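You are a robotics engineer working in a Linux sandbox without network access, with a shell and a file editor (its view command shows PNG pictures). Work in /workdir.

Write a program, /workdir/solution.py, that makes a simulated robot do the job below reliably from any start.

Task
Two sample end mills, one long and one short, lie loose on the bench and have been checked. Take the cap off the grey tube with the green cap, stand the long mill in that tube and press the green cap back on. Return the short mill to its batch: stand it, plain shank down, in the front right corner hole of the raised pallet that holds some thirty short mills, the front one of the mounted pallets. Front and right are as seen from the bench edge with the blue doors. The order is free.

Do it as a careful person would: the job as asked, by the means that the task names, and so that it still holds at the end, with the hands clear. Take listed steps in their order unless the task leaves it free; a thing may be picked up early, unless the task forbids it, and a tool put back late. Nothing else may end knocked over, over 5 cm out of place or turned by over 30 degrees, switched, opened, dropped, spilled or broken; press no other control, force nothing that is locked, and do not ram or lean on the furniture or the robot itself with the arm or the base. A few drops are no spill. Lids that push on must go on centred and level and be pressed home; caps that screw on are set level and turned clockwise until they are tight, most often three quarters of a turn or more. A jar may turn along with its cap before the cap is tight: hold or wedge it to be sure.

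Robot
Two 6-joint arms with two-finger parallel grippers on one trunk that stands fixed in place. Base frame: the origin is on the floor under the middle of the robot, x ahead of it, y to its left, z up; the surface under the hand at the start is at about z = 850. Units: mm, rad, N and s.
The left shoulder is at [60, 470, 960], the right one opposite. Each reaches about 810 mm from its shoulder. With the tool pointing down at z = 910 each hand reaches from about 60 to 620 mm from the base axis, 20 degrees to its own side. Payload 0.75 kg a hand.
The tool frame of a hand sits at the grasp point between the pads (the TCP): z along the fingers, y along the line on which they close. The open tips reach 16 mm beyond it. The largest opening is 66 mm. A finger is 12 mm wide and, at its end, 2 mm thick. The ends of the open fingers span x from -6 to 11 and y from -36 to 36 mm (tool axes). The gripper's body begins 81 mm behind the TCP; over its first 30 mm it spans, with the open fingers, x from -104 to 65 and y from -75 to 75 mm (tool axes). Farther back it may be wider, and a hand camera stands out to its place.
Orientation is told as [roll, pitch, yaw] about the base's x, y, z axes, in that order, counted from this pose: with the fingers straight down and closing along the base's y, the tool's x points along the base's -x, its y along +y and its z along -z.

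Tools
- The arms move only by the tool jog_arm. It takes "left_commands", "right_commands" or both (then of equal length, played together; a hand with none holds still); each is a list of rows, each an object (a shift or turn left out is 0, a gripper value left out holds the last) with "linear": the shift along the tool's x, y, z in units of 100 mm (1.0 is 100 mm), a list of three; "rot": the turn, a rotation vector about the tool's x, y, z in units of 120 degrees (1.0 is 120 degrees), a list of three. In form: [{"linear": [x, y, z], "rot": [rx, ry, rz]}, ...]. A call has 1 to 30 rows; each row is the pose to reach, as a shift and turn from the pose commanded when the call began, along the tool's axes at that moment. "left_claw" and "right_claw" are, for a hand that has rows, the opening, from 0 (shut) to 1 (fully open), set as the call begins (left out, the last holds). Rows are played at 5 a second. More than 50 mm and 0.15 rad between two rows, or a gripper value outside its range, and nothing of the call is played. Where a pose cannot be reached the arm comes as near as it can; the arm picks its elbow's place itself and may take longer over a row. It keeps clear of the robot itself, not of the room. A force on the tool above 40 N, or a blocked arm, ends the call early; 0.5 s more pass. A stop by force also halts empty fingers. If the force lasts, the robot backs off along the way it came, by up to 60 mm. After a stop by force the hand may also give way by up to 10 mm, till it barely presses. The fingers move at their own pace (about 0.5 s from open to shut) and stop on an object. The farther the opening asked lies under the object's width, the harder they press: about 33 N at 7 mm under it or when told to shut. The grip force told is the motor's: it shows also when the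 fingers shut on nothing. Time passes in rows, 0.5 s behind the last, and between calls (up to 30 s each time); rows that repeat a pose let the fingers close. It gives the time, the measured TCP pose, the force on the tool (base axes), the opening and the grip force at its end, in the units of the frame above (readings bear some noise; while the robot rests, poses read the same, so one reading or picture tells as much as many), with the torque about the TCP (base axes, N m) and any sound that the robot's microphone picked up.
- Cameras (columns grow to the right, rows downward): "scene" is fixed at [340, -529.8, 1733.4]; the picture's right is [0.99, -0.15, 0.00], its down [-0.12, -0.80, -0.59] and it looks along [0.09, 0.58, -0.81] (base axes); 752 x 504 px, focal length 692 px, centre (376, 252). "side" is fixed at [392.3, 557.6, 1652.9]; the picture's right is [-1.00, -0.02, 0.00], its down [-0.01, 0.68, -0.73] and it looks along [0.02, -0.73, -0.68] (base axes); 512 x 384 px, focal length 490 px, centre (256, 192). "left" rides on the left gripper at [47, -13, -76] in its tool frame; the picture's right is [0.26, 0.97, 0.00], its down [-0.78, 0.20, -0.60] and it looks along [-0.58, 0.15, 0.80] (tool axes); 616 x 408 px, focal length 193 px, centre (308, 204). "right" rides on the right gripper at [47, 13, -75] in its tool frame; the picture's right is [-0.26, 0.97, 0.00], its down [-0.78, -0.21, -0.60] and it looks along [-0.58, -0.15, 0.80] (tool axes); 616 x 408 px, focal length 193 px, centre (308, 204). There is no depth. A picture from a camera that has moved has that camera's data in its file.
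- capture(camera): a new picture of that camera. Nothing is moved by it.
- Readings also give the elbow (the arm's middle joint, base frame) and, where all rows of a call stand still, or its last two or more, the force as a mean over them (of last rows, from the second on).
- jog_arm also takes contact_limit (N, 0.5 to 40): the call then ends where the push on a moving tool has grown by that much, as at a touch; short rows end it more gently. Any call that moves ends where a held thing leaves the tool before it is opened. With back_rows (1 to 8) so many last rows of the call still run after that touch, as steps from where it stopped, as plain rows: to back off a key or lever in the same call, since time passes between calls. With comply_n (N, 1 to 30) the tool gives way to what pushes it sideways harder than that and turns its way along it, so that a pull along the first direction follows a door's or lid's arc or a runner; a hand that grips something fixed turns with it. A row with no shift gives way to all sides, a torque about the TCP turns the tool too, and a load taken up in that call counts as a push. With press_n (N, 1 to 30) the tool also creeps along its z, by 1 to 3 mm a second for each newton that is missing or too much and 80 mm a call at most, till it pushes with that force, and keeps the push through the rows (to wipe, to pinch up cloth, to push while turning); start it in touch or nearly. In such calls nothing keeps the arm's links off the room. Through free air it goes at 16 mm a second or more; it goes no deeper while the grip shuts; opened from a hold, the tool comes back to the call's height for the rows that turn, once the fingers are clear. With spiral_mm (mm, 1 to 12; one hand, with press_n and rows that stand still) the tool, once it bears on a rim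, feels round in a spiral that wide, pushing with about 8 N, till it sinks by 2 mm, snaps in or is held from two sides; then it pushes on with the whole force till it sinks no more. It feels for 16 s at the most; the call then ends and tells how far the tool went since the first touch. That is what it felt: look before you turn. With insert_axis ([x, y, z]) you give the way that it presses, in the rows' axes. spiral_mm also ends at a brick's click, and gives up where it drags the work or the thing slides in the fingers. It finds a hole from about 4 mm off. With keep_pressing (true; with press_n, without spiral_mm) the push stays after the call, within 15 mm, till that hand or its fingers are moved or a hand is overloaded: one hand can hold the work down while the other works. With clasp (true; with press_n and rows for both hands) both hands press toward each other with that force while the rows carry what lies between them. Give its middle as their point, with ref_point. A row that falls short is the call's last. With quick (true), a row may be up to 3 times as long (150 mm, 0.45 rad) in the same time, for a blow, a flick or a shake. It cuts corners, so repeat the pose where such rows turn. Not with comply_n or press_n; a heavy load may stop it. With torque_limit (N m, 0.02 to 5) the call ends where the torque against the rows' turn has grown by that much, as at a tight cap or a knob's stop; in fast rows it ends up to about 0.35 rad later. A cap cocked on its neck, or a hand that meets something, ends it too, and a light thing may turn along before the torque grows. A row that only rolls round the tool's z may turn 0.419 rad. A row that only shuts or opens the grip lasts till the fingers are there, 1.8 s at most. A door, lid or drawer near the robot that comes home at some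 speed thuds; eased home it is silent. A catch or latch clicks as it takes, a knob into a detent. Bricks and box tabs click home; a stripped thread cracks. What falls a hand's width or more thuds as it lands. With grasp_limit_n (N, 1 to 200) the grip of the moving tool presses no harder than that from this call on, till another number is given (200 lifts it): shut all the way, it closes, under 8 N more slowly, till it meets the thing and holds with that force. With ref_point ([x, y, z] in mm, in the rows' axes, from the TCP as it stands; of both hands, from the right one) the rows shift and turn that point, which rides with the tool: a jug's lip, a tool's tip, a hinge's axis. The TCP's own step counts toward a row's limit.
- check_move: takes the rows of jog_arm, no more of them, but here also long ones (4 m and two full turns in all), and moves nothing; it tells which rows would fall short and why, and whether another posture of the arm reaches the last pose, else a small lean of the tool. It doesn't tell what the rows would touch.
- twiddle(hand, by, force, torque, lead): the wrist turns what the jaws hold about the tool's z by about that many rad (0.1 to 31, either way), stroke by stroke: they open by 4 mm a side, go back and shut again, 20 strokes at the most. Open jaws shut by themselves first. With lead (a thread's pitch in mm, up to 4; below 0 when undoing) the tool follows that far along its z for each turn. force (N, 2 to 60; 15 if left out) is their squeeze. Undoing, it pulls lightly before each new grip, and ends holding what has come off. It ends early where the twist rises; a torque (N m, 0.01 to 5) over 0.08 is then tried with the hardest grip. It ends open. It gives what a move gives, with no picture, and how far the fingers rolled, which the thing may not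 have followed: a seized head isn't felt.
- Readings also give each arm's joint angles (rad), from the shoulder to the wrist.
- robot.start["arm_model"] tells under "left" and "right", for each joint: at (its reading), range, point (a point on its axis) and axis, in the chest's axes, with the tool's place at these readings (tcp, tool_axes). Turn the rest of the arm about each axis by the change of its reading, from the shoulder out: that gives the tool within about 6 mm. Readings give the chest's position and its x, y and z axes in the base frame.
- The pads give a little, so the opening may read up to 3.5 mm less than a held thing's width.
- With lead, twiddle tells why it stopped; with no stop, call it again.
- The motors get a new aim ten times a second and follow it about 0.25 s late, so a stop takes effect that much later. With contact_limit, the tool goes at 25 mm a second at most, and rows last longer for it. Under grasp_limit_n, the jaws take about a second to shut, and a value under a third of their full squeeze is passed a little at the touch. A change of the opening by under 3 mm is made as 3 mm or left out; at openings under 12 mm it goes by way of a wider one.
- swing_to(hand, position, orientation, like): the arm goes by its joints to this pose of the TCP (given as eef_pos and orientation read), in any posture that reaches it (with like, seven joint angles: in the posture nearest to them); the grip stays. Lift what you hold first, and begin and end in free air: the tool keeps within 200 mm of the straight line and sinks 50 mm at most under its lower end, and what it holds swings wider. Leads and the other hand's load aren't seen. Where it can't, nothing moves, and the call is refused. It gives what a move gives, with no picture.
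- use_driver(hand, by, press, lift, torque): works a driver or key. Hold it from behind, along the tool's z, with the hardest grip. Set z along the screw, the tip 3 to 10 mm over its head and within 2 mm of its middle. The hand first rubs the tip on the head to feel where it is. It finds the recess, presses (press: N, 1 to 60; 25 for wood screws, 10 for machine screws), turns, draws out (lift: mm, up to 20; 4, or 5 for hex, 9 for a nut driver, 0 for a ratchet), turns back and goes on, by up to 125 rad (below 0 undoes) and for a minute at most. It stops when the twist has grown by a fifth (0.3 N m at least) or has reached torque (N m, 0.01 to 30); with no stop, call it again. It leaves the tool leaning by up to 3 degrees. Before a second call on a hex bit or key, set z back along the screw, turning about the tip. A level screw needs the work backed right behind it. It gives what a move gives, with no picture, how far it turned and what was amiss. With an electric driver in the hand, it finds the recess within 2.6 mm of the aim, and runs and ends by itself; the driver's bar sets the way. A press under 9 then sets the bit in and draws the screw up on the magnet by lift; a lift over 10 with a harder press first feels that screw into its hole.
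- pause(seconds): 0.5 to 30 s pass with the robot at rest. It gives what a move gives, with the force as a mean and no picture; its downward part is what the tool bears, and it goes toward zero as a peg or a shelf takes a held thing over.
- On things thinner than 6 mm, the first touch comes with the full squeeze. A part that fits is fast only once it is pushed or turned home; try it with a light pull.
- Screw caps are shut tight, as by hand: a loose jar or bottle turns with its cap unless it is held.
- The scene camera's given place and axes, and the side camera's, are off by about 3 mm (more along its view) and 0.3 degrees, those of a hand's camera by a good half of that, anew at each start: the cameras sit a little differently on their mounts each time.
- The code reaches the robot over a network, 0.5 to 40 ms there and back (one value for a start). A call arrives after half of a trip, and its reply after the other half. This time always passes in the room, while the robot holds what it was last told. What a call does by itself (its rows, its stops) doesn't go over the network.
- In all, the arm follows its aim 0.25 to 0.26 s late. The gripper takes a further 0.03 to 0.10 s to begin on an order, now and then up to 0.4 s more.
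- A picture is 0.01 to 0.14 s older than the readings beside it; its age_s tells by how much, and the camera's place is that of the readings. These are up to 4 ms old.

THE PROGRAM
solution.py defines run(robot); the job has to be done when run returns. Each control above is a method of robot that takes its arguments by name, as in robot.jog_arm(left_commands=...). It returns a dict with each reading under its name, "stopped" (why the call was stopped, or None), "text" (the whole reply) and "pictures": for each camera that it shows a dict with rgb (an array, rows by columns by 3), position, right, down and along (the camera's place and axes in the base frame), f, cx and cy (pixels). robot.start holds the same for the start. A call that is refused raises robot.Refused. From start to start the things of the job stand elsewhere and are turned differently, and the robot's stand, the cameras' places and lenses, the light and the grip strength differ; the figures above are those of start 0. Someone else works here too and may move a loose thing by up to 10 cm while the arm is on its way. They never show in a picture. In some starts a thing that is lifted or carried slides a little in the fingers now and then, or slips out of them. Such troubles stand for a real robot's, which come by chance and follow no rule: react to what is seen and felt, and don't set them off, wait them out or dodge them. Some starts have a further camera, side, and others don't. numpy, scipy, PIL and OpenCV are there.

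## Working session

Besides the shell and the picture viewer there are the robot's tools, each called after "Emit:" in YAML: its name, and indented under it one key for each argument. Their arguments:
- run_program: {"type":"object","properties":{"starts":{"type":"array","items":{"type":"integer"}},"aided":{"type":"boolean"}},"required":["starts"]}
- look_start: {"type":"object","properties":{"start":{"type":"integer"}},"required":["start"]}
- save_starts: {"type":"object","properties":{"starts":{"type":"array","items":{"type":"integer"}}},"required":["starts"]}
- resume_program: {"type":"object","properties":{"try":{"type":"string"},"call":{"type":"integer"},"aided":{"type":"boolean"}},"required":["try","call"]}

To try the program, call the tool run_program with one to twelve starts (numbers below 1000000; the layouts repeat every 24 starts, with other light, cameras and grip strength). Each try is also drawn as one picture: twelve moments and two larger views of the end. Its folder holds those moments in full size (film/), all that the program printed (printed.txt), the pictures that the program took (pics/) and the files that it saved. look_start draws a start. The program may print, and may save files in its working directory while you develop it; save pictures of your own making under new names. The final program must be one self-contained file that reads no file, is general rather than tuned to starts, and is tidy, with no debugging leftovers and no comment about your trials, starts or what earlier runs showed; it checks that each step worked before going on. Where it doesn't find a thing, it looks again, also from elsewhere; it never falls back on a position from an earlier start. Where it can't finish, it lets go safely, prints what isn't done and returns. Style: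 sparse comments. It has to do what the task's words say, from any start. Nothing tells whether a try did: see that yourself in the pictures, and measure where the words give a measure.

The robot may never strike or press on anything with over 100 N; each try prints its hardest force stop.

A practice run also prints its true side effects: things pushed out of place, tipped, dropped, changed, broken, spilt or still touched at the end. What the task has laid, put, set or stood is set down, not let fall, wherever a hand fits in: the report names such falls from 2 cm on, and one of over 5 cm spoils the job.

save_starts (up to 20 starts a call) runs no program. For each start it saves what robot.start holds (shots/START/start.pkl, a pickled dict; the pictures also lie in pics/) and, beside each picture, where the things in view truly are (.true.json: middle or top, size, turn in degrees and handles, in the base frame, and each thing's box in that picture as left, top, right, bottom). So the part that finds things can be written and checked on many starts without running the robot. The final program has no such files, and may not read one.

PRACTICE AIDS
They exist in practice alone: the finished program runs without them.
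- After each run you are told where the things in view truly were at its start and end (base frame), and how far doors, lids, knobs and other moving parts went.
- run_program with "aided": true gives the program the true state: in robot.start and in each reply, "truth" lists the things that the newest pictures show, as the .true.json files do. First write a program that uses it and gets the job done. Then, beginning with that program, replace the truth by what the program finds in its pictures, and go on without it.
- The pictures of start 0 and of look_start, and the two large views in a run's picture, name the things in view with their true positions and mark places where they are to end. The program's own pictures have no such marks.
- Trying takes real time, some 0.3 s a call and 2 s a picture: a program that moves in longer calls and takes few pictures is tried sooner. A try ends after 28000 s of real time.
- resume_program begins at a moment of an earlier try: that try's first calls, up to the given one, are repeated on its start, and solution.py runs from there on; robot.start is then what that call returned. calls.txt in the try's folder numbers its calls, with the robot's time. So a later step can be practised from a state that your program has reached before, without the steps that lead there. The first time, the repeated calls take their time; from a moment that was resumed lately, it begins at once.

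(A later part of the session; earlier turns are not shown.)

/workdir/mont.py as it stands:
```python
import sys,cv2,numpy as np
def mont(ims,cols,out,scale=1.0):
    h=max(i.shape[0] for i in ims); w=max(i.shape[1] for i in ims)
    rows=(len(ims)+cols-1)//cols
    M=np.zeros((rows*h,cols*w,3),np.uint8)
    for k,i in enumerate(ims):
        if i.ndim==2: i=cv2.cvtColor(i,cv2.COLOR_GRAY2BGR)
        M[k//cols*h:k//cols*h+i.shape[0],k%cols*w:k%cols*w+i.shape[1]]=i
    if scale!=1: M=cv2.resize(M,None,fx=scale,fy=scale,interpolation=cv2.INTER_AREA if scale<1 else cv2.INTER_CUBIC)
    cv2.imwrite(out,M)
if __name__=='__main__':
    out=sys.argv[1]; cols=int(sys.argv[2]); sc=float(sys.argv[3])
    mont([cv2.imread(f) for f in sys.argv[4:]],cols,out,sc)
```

View /workdir/v/a.png

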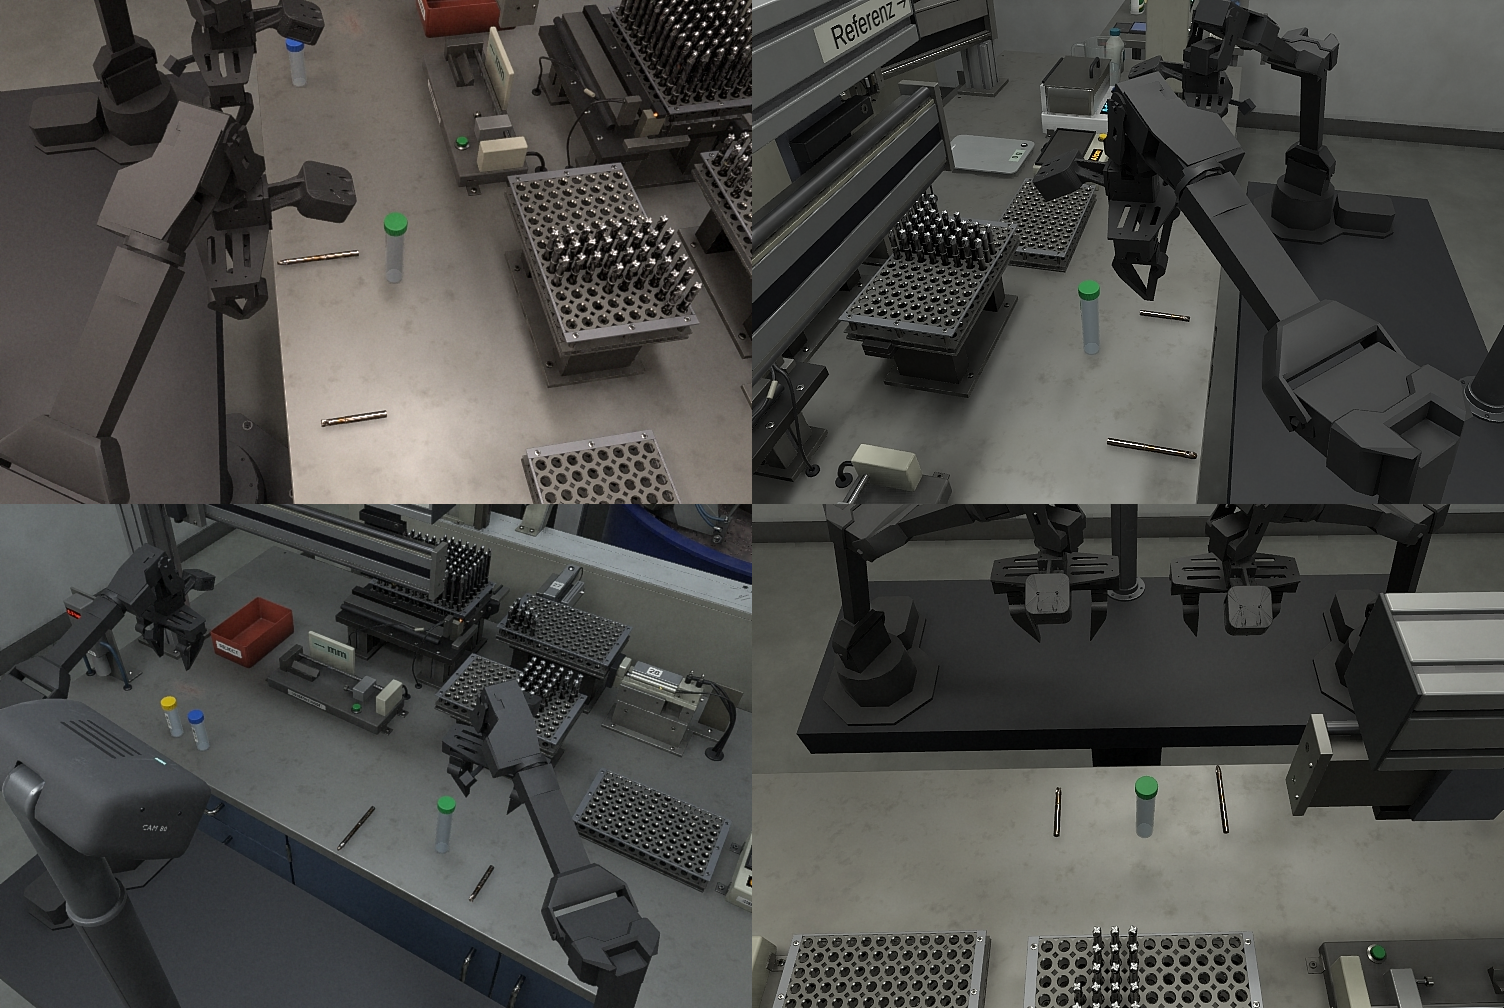

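View /workdir/v/b.png

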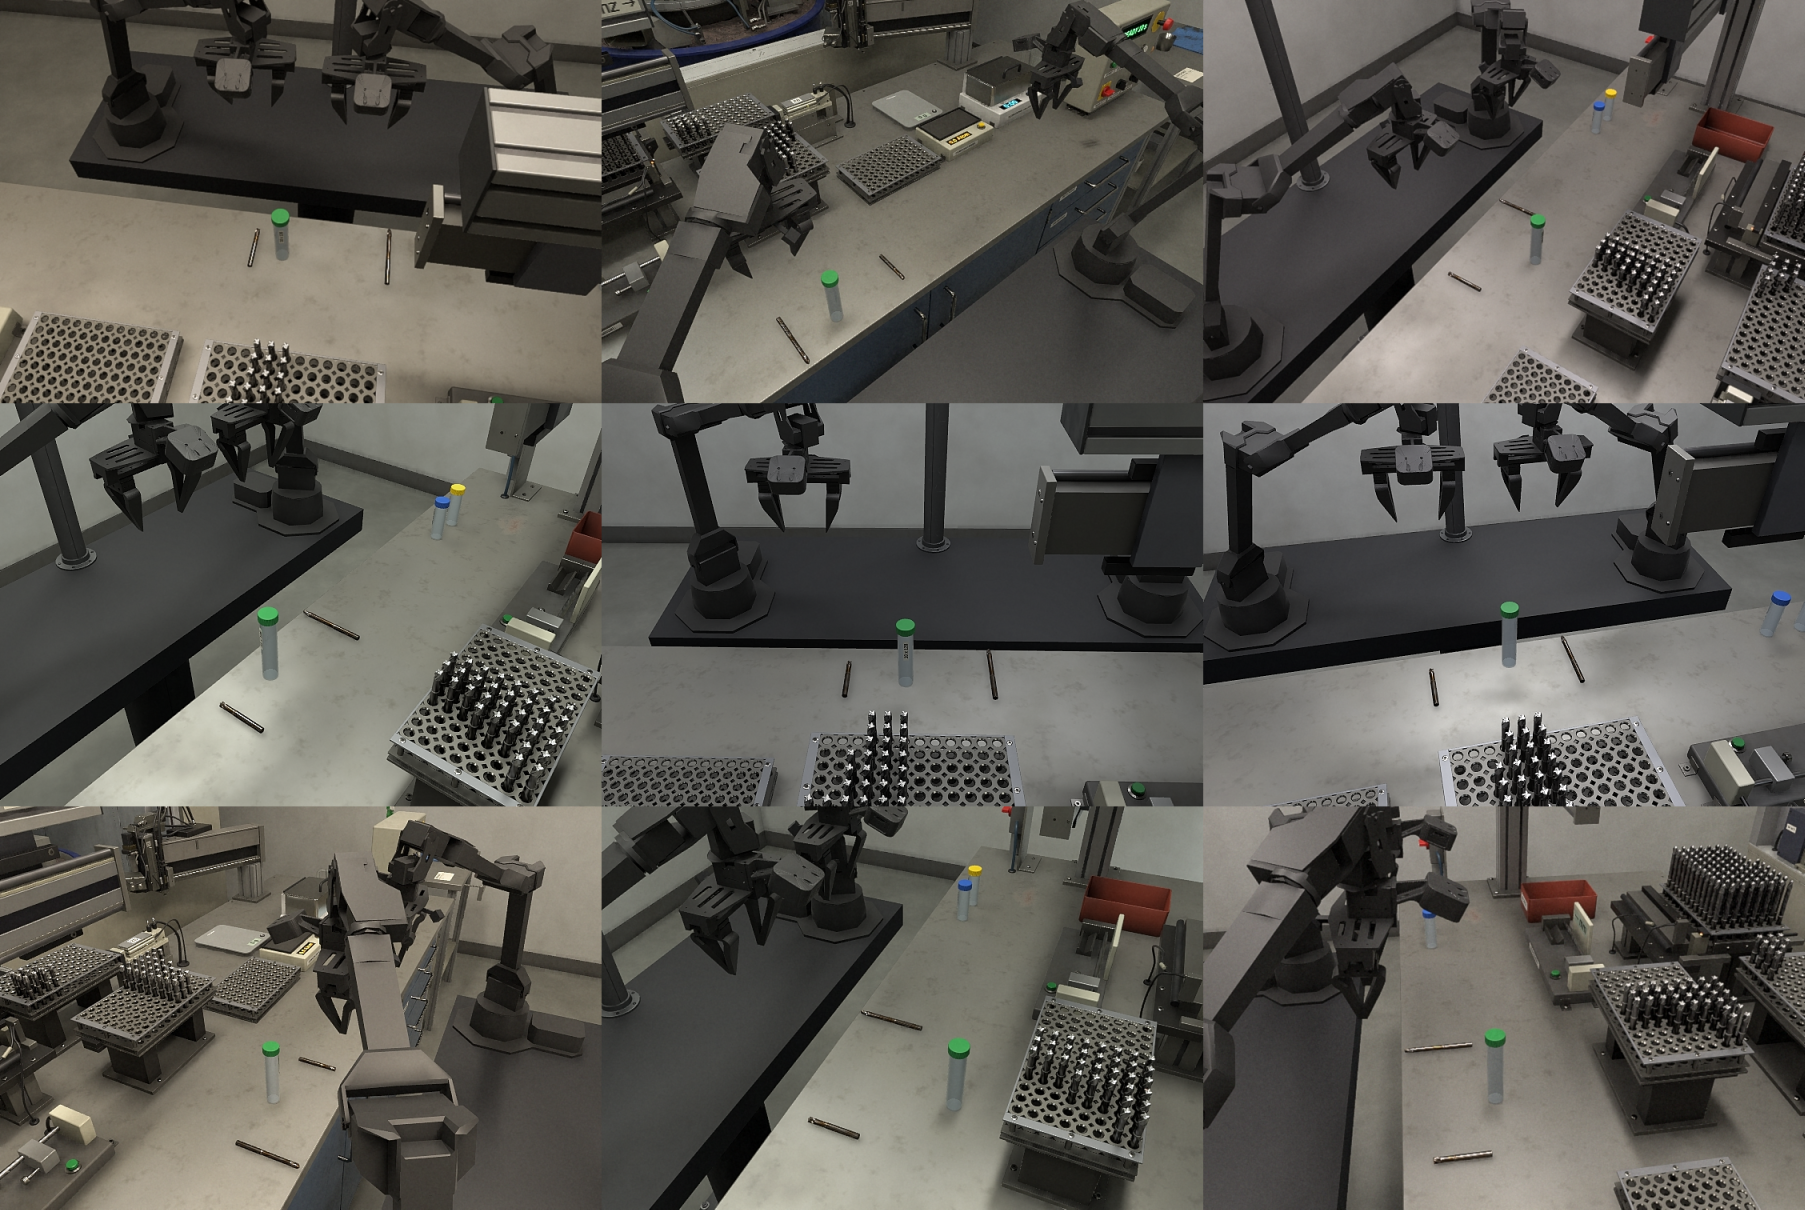

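View /workdir/v/c.png

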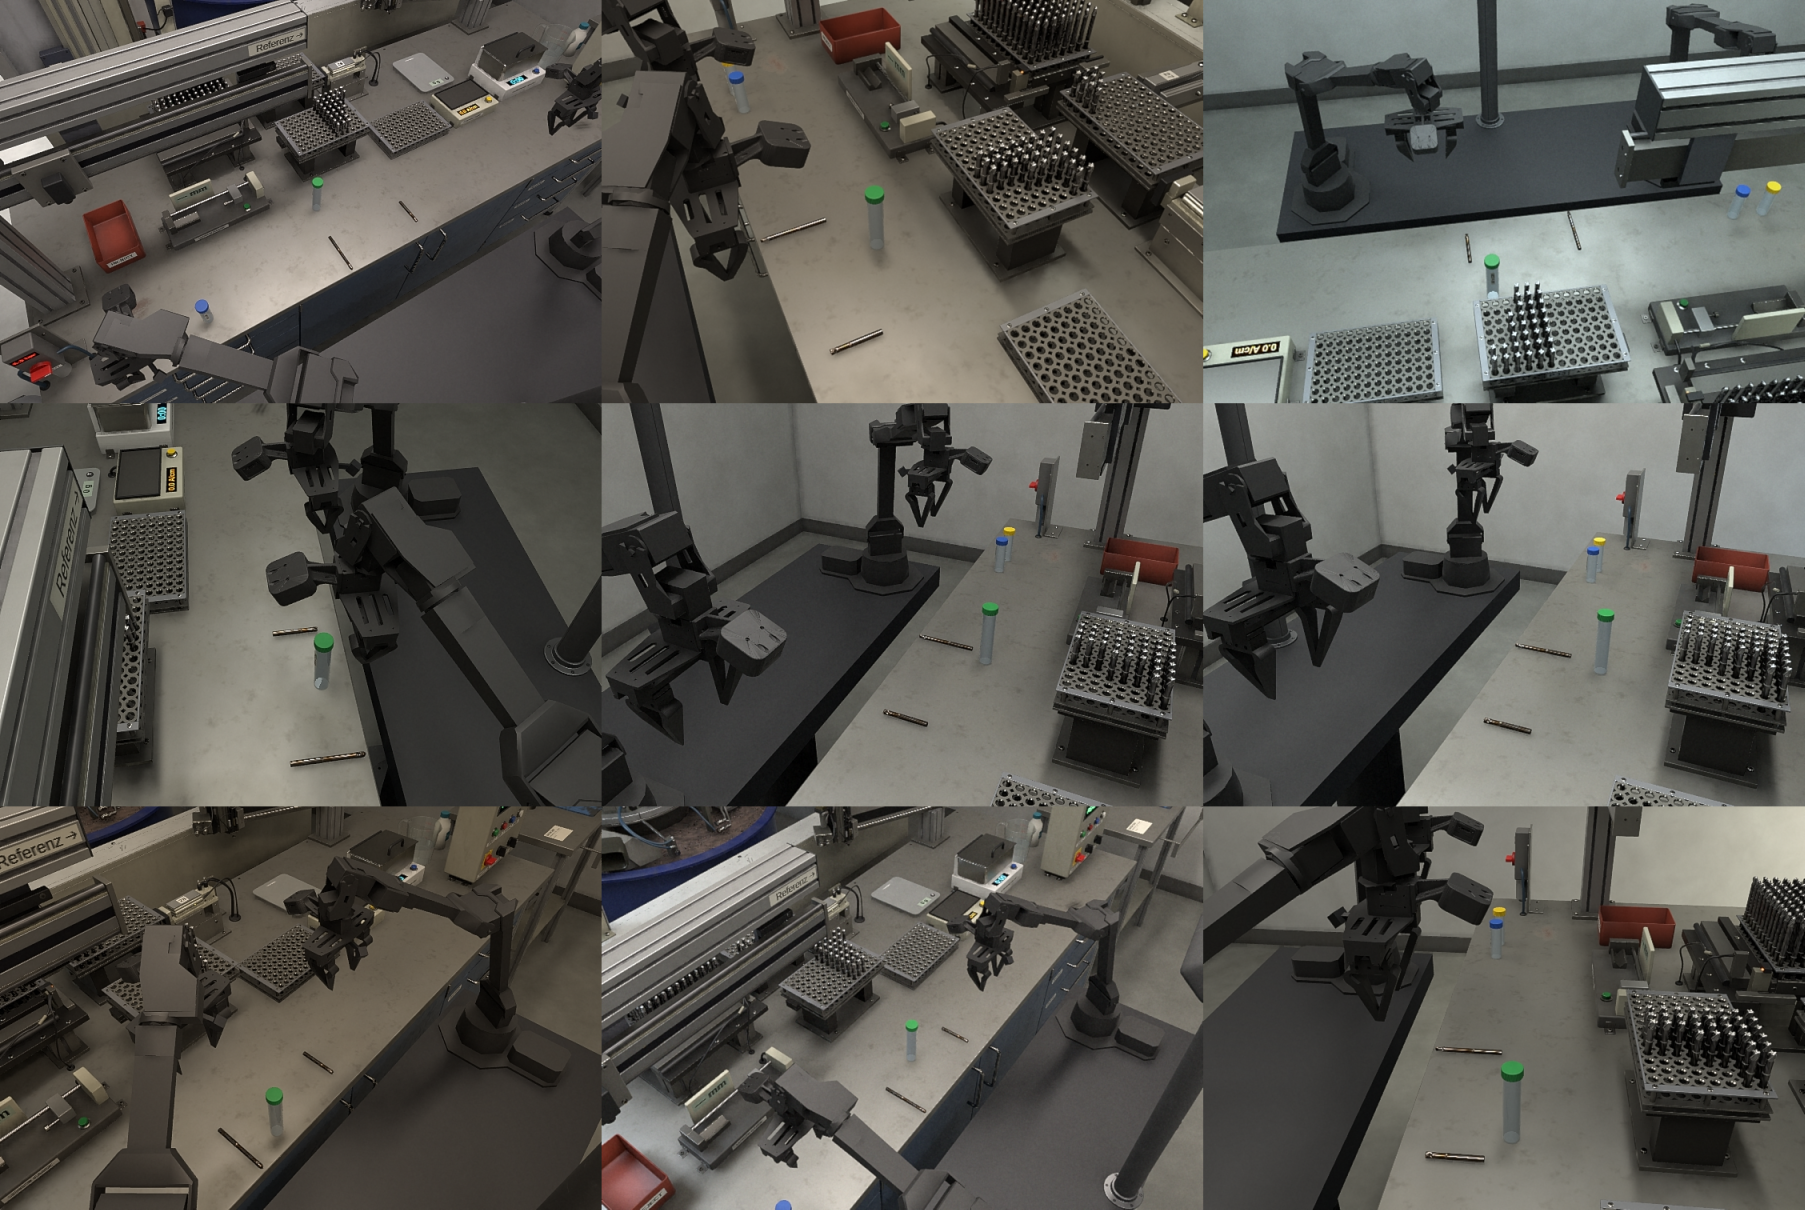

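```bash
cd /workdir; python3 mont.py v/a.png 4 0.9 shots/{1,2,3,4,5,6,7,8,9,10,11,12,13,14,15,16}/pics/000_side.png; cat > crop.py <<'E'
import sys,cv2
f,x0,y0,x1,y1,s,out=sys.argv[1],*map(int,sys.argv[2:7]),sys.argv[7]
im=cv2.imread(f)[y0:y1,x0:x1]
cv2.imwrite(out,cv2.resize(im,None,fx=s,fy=s,interpolation=cv2.INTER_CUBIC))
E
python3 crop.py shots/0/pics/000_scene.png 260 150 730 440 3 v/b.png; python3 crop.py shots/23/pics/000_scene.png 260 200 752 500 3 v/c.png
```

```text
(no output)
```

View /workdir/v/a.png

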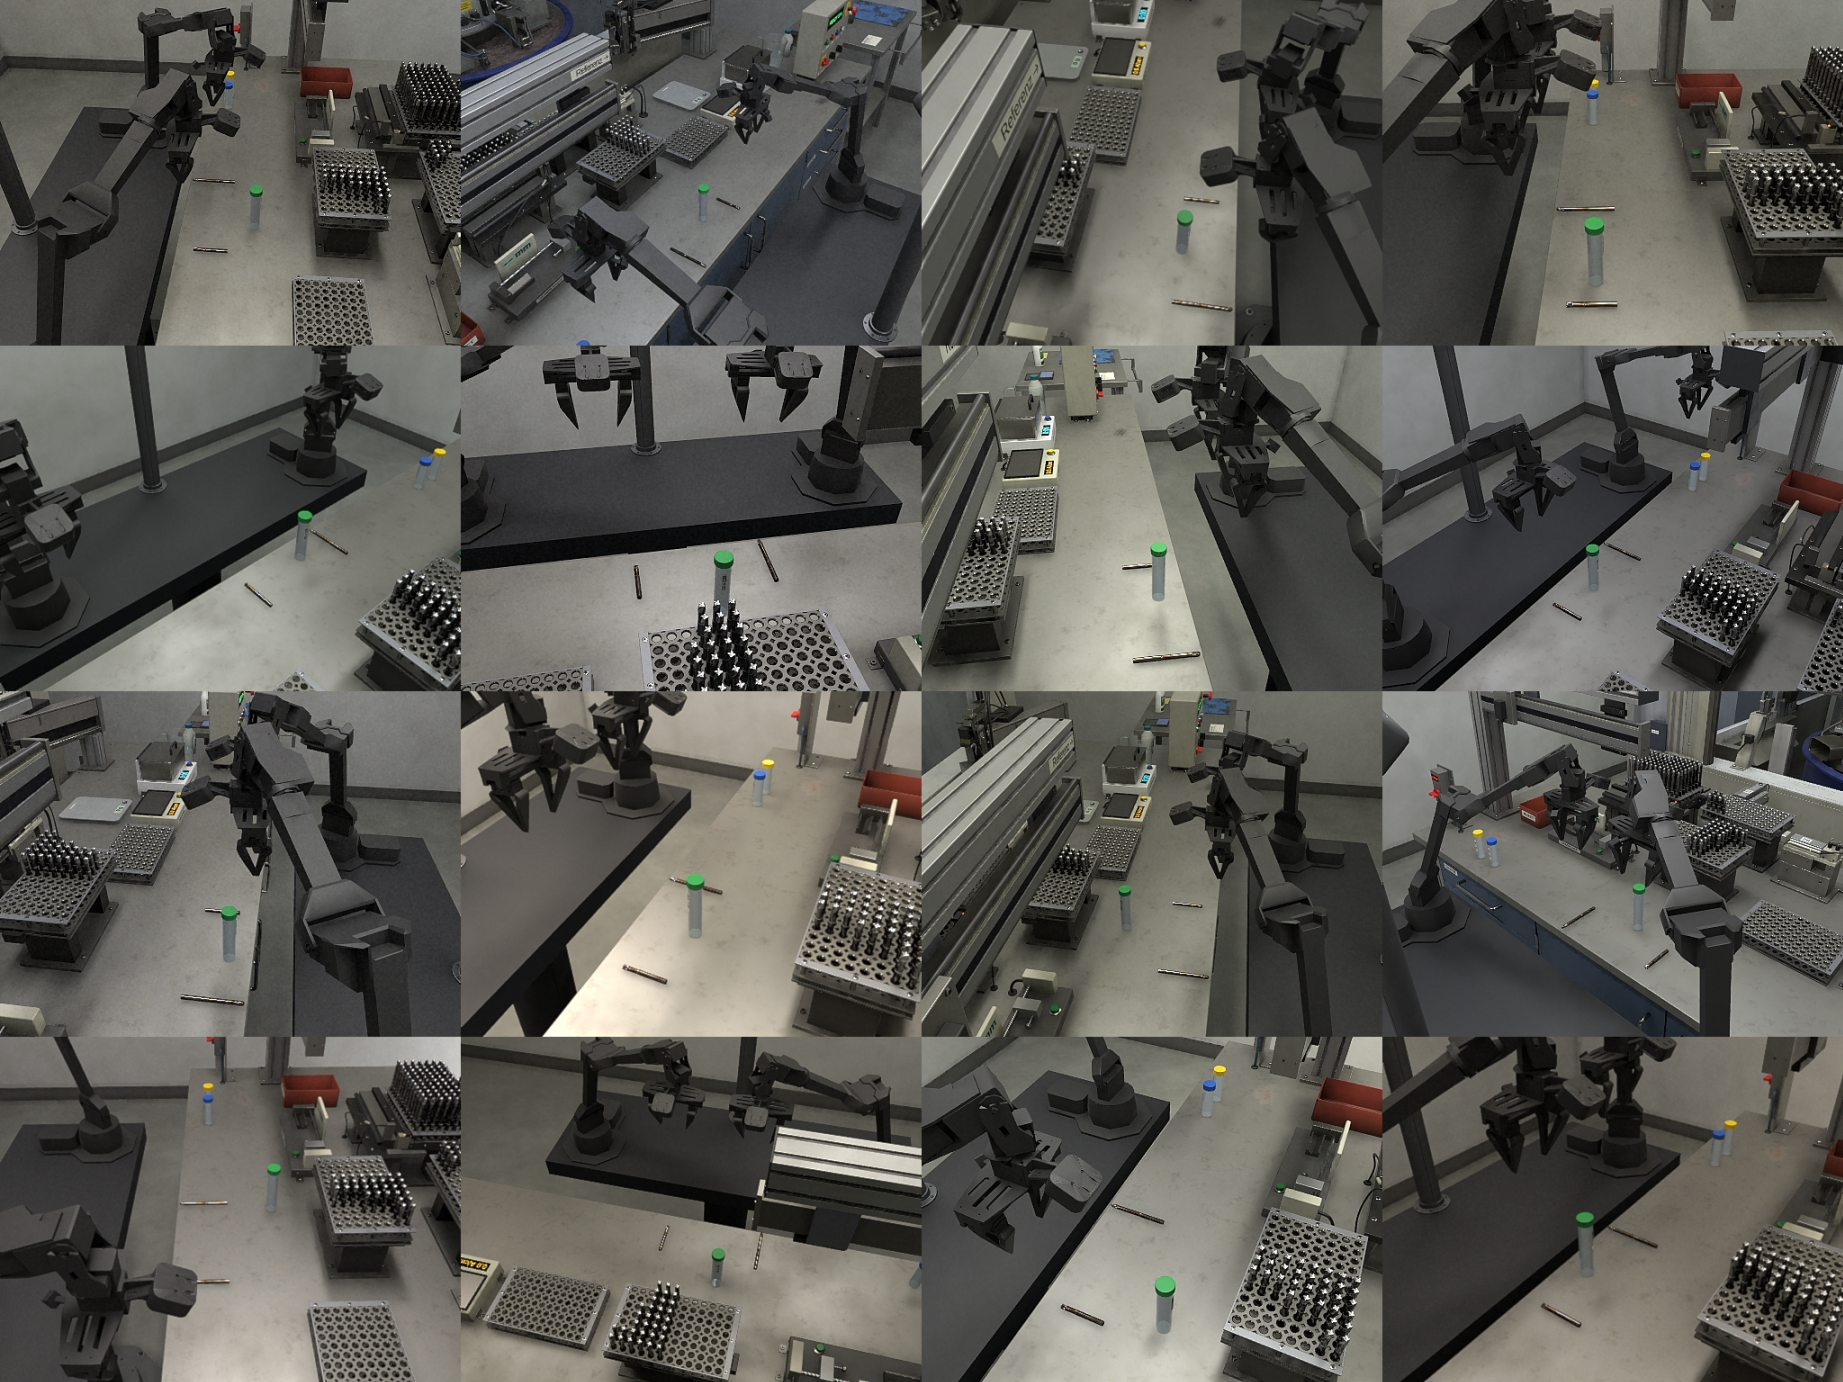

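View /workdir/v/b.png

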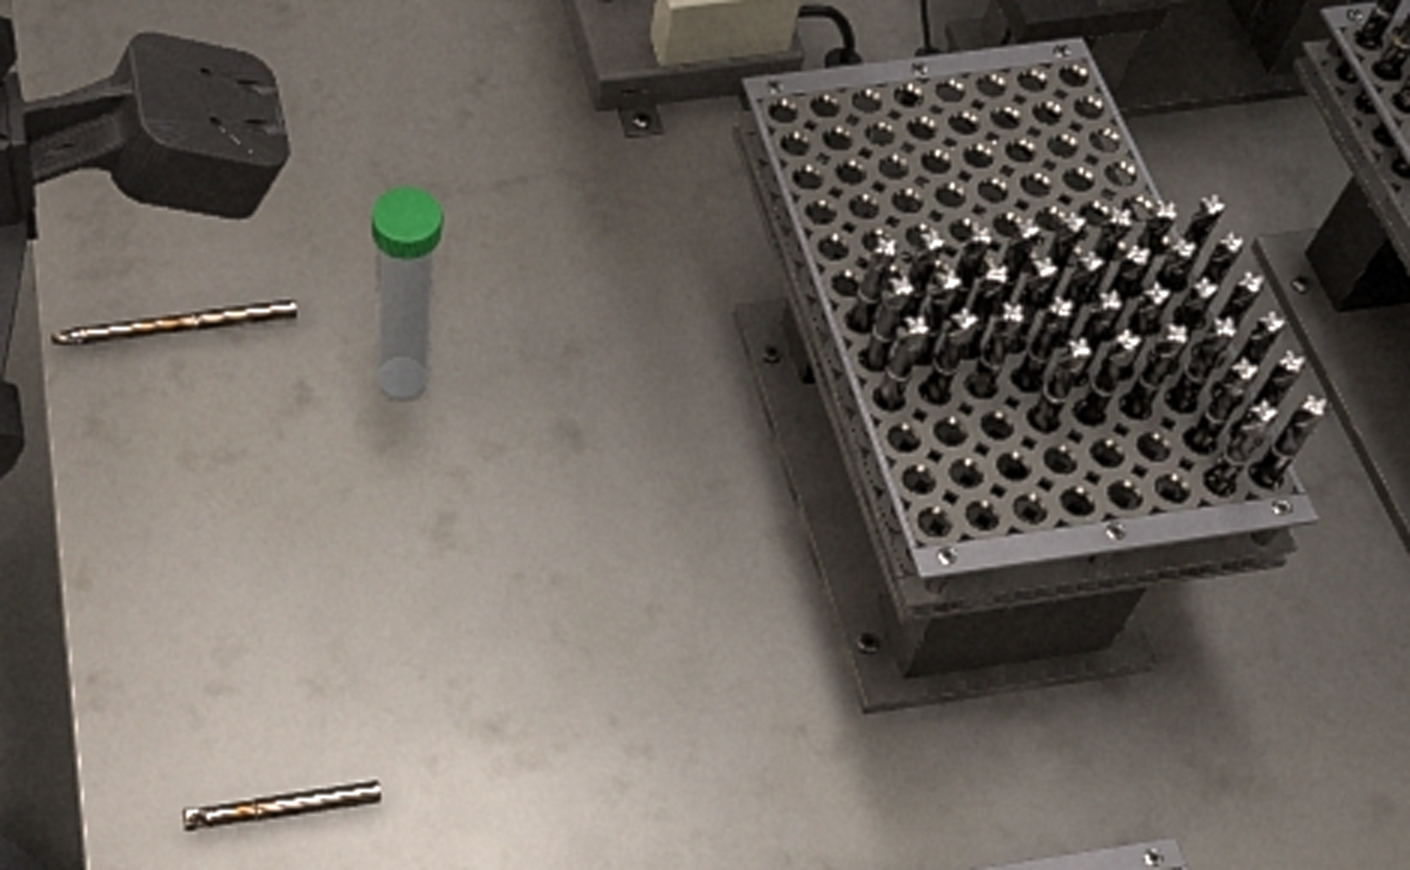

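View /workdir/v/c.png

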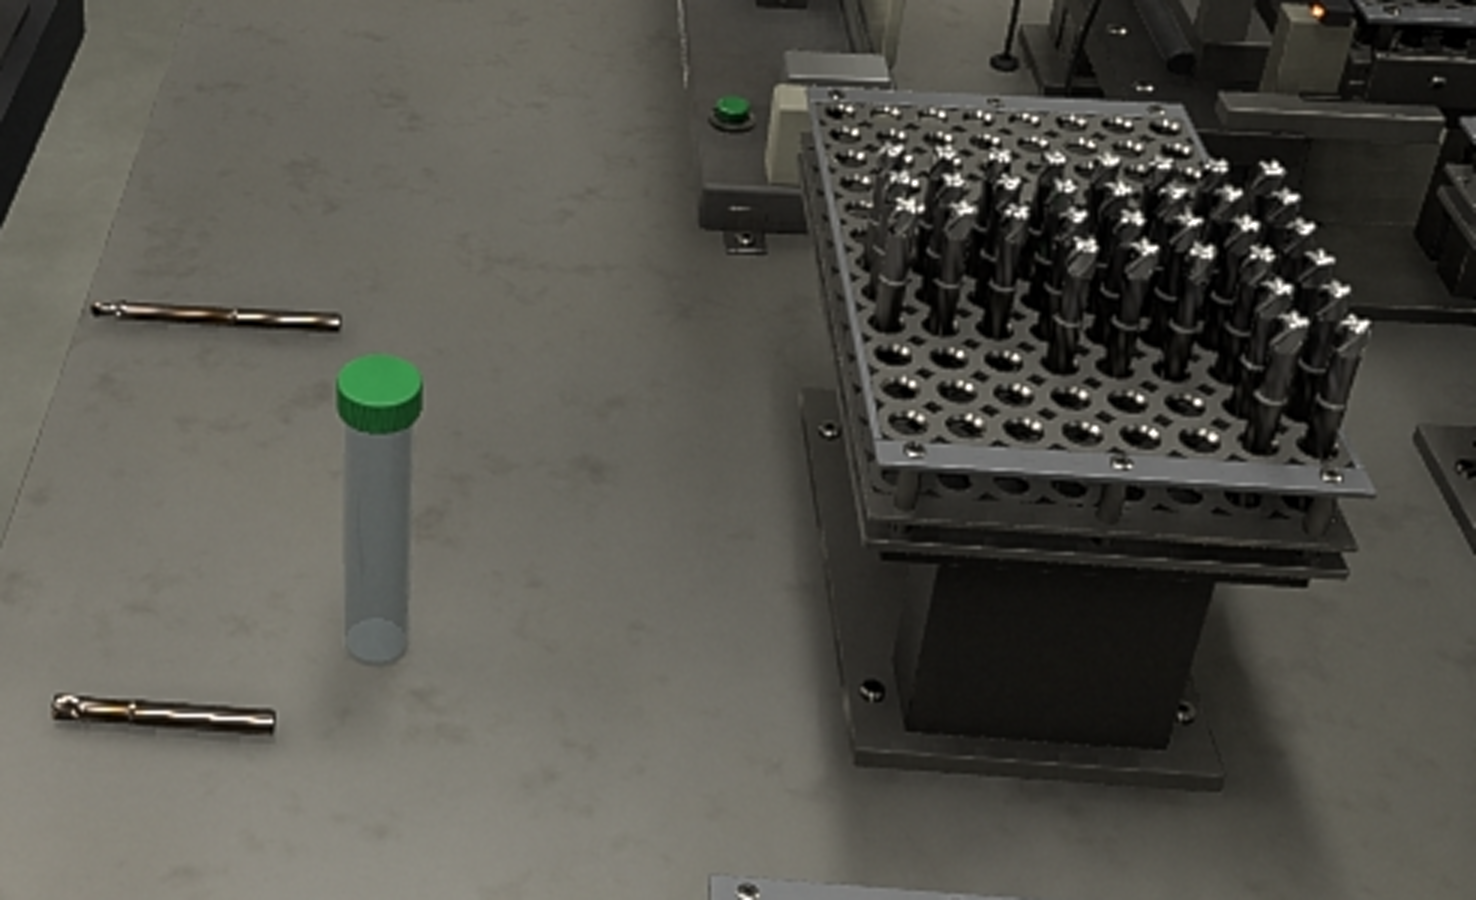

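```bash
cd /workdir
cat > base.py <<'E'
import numpy as np, pickle, time
from scipy.spatial.transform import Rotation as Rot
R0=np.diag([-1.,1.,-1.])
def unit(v): v=np.asarray(v,float); return v/np.linalg.norm(v)
def rv(v): return Rot.from_rotvec(v).as_matrix()
def log(R): return Rot.from_matrix(R).as_rotvec()
def ori2R(o): return Rot.from_euler('xyz',o).as_matrix()@R0
def R2ori(R): return Rot.from_matrix(R@R0).as_euler('xyz')
def frame(z,x):
    z=unit(z); x=np.asarray(x,float); x=unit(x-z*(x@z)); return np.column_stack([x,np.cross(z,x),z])
class Rig:
    def __init__(s,robot):
        s.r=robot; s.last=robot.start; s.log=[]; s.keep('start',{},robot.start)
    def keep(s,name,kw,rep):
        d={k:v for k,v in rep.items() if k!='pictures'}
        d['pictures']={c:dict(p) for c,p in rep.get('pictures',{}).items()}
        s.log.append((name,kw,d))
    def call(s,name,**kw):
        rep=getattr(s.r,name)(**kw); s.keep(name,kw,rep)
        if 'left_eef_pos' in rep: s.last=rep
        return rep
    def save(s): pickle.dump(s.log,open('log.pkl','wb'))
    def pose(s,h): return np.array(s.last[h+'_eef_pos']),ori2R(s.last[h+'_orientation'])
    def rel(s,h,dp,dR=np.zeros(3),step=30,rstep=0.12,hold=0,claw=None,**kw):
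        p,R=s.pose(h); dp=np.asarray(dp,float)
        n=max(1,int(np.ceil(max(np.linalg.norm(dp)/step,np.linalg.norm(dR)/rstep))))
        rows=[{'linear':list(R.T@dp*k/n/100),'rot':list(R.T@dR*k/n/(2*np.pi/3))} for k in range(1,n+1)]
        rows+=[rows[-1]]*hold
        a={h+'_commands':rows}
        if claw is not None: a[h+'_claw']=claw
        return s.call('jog_arm',**a,**kw)
    def goto(s,h,p1,R1,**kw):
        p,R=s.pose(h)
        return s.rel(h,np.asarray(p1)-p,log(R1@R.T),**kw)
    def show(s,h,tag=''):
        l=s.last
        print(tag,l['clock'],l[h+'_eef_pos'],l[h+'_orientation'],'F',l[h+'_ft_force'],'w',l[h+'_grip_width'],l[h+'_finger_force'],'q',l[h+'_joint angles'],l['stopped'])
E
cat > e1.py <<'E'
def run(robot):
    g=Rig(robot)
    T={t['name']:t for t in robot.start['truth']} if isinstance(robot.start['truth'],list) else robot.start['truth']
    print(type(robot.start['truth']), str(robot.start['truth'])[:1500])
    h='right'
    t0=time.time()
    r=g.rel(h,[50,-50,0]); print(r['text']); print(r.keys(), list(r['pictures']), time.time()-t0)
    r=g.call('capture',camera='right'); print(r['text']); print(r.keys(), time.time()-t0)
    for i in range(3):
        g.call('pause',seconds=0.5); g.show(h,'pause')
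    for d in [[1,0,0]]*8+[[-1,0,0]]*8+[[0,1,0]]*8+[[0,0,-1]]*8+[[0,0,1]]*10:
        g.rel(h,d); g.show(h,str(d))
    print(time.time()-t0)
    s=np.sin(np.radians(60));c=np.cos(np.radians(60))
    for p,z,x in [([450,-200,1130],[0,0,-1],[-1,0,0]),([520,-200,1130],[.5,0.2,-.8],[0,0,-1]),([580,-190,1120],[.8,.3,-.5],[0,0,-1]),([620,-165,1100],[.8,.3,-.5],[0,0,-1]),([600,-200,1100],[.6,.6,-.5],[0,0,-1]),([450,-200,1130],[0,0,-1],[-1,0,0]),([360,-170,1000],[0,0,-1],[-1,0,0]),([360,-170,920],[0,0,-1],[-1,0,0])]:
        R=frame(z,x)
        for k in range(3):
            g.goto(h,p,R); pp,RR=g.pose(h); g.show(h,'goto'); print('   err',np.round(pp-p,1),np.round(np.degrees(log(RR@R.T)),2))
        g.call('capture',camera='right')
    g.rel(h,[0,0,0],claw=0.2,hold=3);g.call('capture',camera='right');g.call('capture',camera='scene')
    print(time.time()-t0)
    g.save()
E
cat base.py e1.py > solution.py
```

```text
(no output)
```

Emit:
run_program:
  starts: [0]
  aided: true

```text
start 0: the program ran to its end; ended at 60 s after 82 calls; force stops 0; side effects: none; picture: runs/003_start0/film.png
truly, at the start (base frame, mm): long tool tube middle [453.0, 51.0, 917.0], turned -138.0 degrees; long sample mill middle [341.0, 100.0, 855.0], turned -90.0 degrees; tube top [453.0, 51.0, 854.0], turned -138.0 degrees; short sample mill middle [361.0, -170.0, 855.0], turned -90.0 degrees; front pallet front right hole top [631.0, -157.0, 977.0], turned -90.0 degrees; tube cap middle [453.0, 51.0, 980.0], turned -138.0 degrees; short end mill middle [631.0, -96.0, 1021.0], turned 157.0 degrees; short end mill middle [631.0, -77.0, 1021.0], turned -108.0 degrees; short end mill middle [631.0, -57.0, 1021.0], turned 136.0 degrees; short end mill middle [651.0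, -96.0, 1021.0], turned -174.0 degrees; short end mill middle [651.0, -77.0, 1021.0], turned 79.0 degrees; short end mill middle [651.0, -56.0, 1021.0], turned 82.0 degrees; short end mill middle [671.0, -96.0, 1021.0], turned -128.0 degrees; short end mill middle [671.0, -76.0, 1021.0], turned 44.0 degrees; short end mill middle [671.0, -57.0, 1021.0], turned 147.0 degrees
truly, at the end (base frame, mm): long tool tube middle [453.0, 51.0, 917.0], turned -138.0 degrees; long sample mill middle [341.0, 100.0, 855.0], turned -90.0 degrees; tube top [453.0, 51.0, 854.0], turned -138.0 degrees; short sample mill middle [361.0, -170.0, 855.0], turned -90.0 degrees; front pallet front right hole top [631.0, -157.0, 977.0], turned -90.0 degrees; tube cap middle [453.0, 51.0, 980.0], turned -138.0 degrees; short end mill middle [631.0, -96.0, 1021.0], turned 157.0 degrees; short end mill middle [631.0, -77.0, 1021.0], turned -108.0 degrees; short end mill middle [631.0, -57.0, 1021.0], turned 136.0 degrees; short end mill middle [651.0, -96.0, 1021.0], turned -174.0 degrees; short end mill middle [651.0, -77.0, 1021.0], turned 79.0 degrees; short end mill middle [651.0, -56.0, 1021.0], turned 82.0 degrees; short end mill middle [671.0, -96.0, 1021.0], turned -128.0 degrees; short end mill middle [671.0, -76.0, 1021.0], turned 44.0 degrees; short end mill middle [671.0, -57.0, 1021.0], turned 147.0 degrees; short end mill middle [691.0, -117.0, 1021.0], turned 159.0 degrees
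, 1.236, -0.339, 0.515, 0.391] None
   err [ 0.7 -1.2 -0.7] [-0.23  0.12 -0.05]
goto 45.7 [620.2, -164.3, 1100.9] [0.0, -1.042, 0.358] F [-16.6, -13.1, -7.8] w 66.0 0.0 q [0.552, 0.387, 0.0, 1.229, -0.342, 0.518, 0.398] None
   err [0.2 0.7 0.9] [ 0.01 -0.04 -0.04]
goto 47.0 [605.9, -195.6, 1083.6] [0.003, -1.019, 0.78] F [20.7, 8.2, 1.6] w 66.0 0.0 q [0.347, 0.335, 0.0, 1.354, 0.698, 0.595, -0.846] None
   err [  5.9   4.4 -16.4] [-0.72  0.85 -0.16]
goto 47.8 [600.3, -200.2, 1101.2] [0.012, -1.038, 0.778] F [18.9, 7.9, 2.7] w 66.0 0.0 q [0.337, 0.3, 0.0, 1.356, 0.71, 0.618, -0.848] None
   err [ 0.3 -0.2  1.2] [0.24 0.26 0.17]
goto 48.5 [598.7, -200.8, 1098.7] [0.014, -1.035, 0.78] F [21.4, 5.7, 3.2] w 66.0 0.1 q [0.337, 0.298, 0.0, 1.368, 0.717, 0.616, -0.859] None
   err [-1.3 -0.8 -1.3] [0.16 0.42 0.38]
goto 51.2 [445.9, -202.4, 1145.0] [0.009, -0.04, -0.002] F [-16.7, -13.9, -14.4] w 66.0 0.0 q [0.613, 0.557, 0.0, 0.447, -0.019, 2.101, 0.604] None
   err [-4.1 -2.4 15. ] [ 0.51 -2.29 -0.1 ]
goto 51.9 [448.0, -198.0, 1131.5] [0.0, 0.0, 0.003] F [4.8, 3.2, 8.0] w 66.0 0.1 q [0.611, 0.597, 0.0, 0.426, 0.0, 2.121, 0.607] None
   err [-2.   2.   1.5] [0.   0.   0.17]
goto 52.6 [451.2, -199.0, 1123.9] [-0.005, 0.011, -0.002] F [8.7, 5.9, 7.6] w 66.0 0.0 q [0.606, 0.599, 0.0, 0.45, 0.002, 2.105, 0.607] None
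   err [ 1.2  1.  -6.1] [-0.29  0.63 -0.11]
goto 54.4 [361.8, -170.2, 992.1] [-0.018, 0.014, -0.007] F [14.7, 13.1, 2.9] w 66.0 0.1 q [0.784, 0.255, 0.0, 1.463, -0.002, 1.447, 0.789] None
   err [ 1.8 -0.2 -7.9] [-1.03  0.81 -0.39]
goto 55.1 [360.4, -170.9, 998.8] [0.0, -0.003, -0.005] F [14.3, 13.0, 4.7] w 66.0 0.1 q [0.784, 0.23, 0.0, 1.475, -0.002, 1.436, 0.789] None
   err [ 0.4 -0.9 -1.2] [-0.   -0.17 -0.29]
goto 55.8 [359.4, -169.9, 999.1] [0.003, -0.002, -0.002] F [9.3, 8.9, -0.3] w 66.0 0.1 q [0.785, 0.229, 0.0, 1.475, 0.002, 1.436, 0.787] None
   err [-0.6  0.1 -0.9] [ 0.17 -0.11 -0.11]
goto 56.9 [359.8, -169.1, 936.6] [0.022, -0.021, 0.007] F [1.3, 1.9, 6.2] w 66.0 0.0 q [0.785, 0.262, 0.0, 1.642, 0.003, 1.206, 0.777] None
   err [-0.2  0.9 16.6] [ 1.26 -1.2   0.41]
goto 57.7 [360.4, -169.0, 919.1] [0.005, -0.003, 0.009] F [0.8, 1.2, 5.3] w 66.0 0.0 q [0.785, 0.298, 0.0, 1.649, 0.002, 1.189, 0.777] None
   err [ 0.4  1.  -0.9] [ 0.29 -0.17  0.52]
goto 58.4 [359.7, -169.5, 918.1] [0.0, 0.002, -0.002] F [-4.8, -3.5, 0.9] w 66.0 0.1 q [0.785, 0.302, 0.0, 1.649, 0.002, 1.194, 0.785] None
   err [-0.3  0.5 -1.9] [ 0.    0.11 -0.11]
47.87099242210388
```

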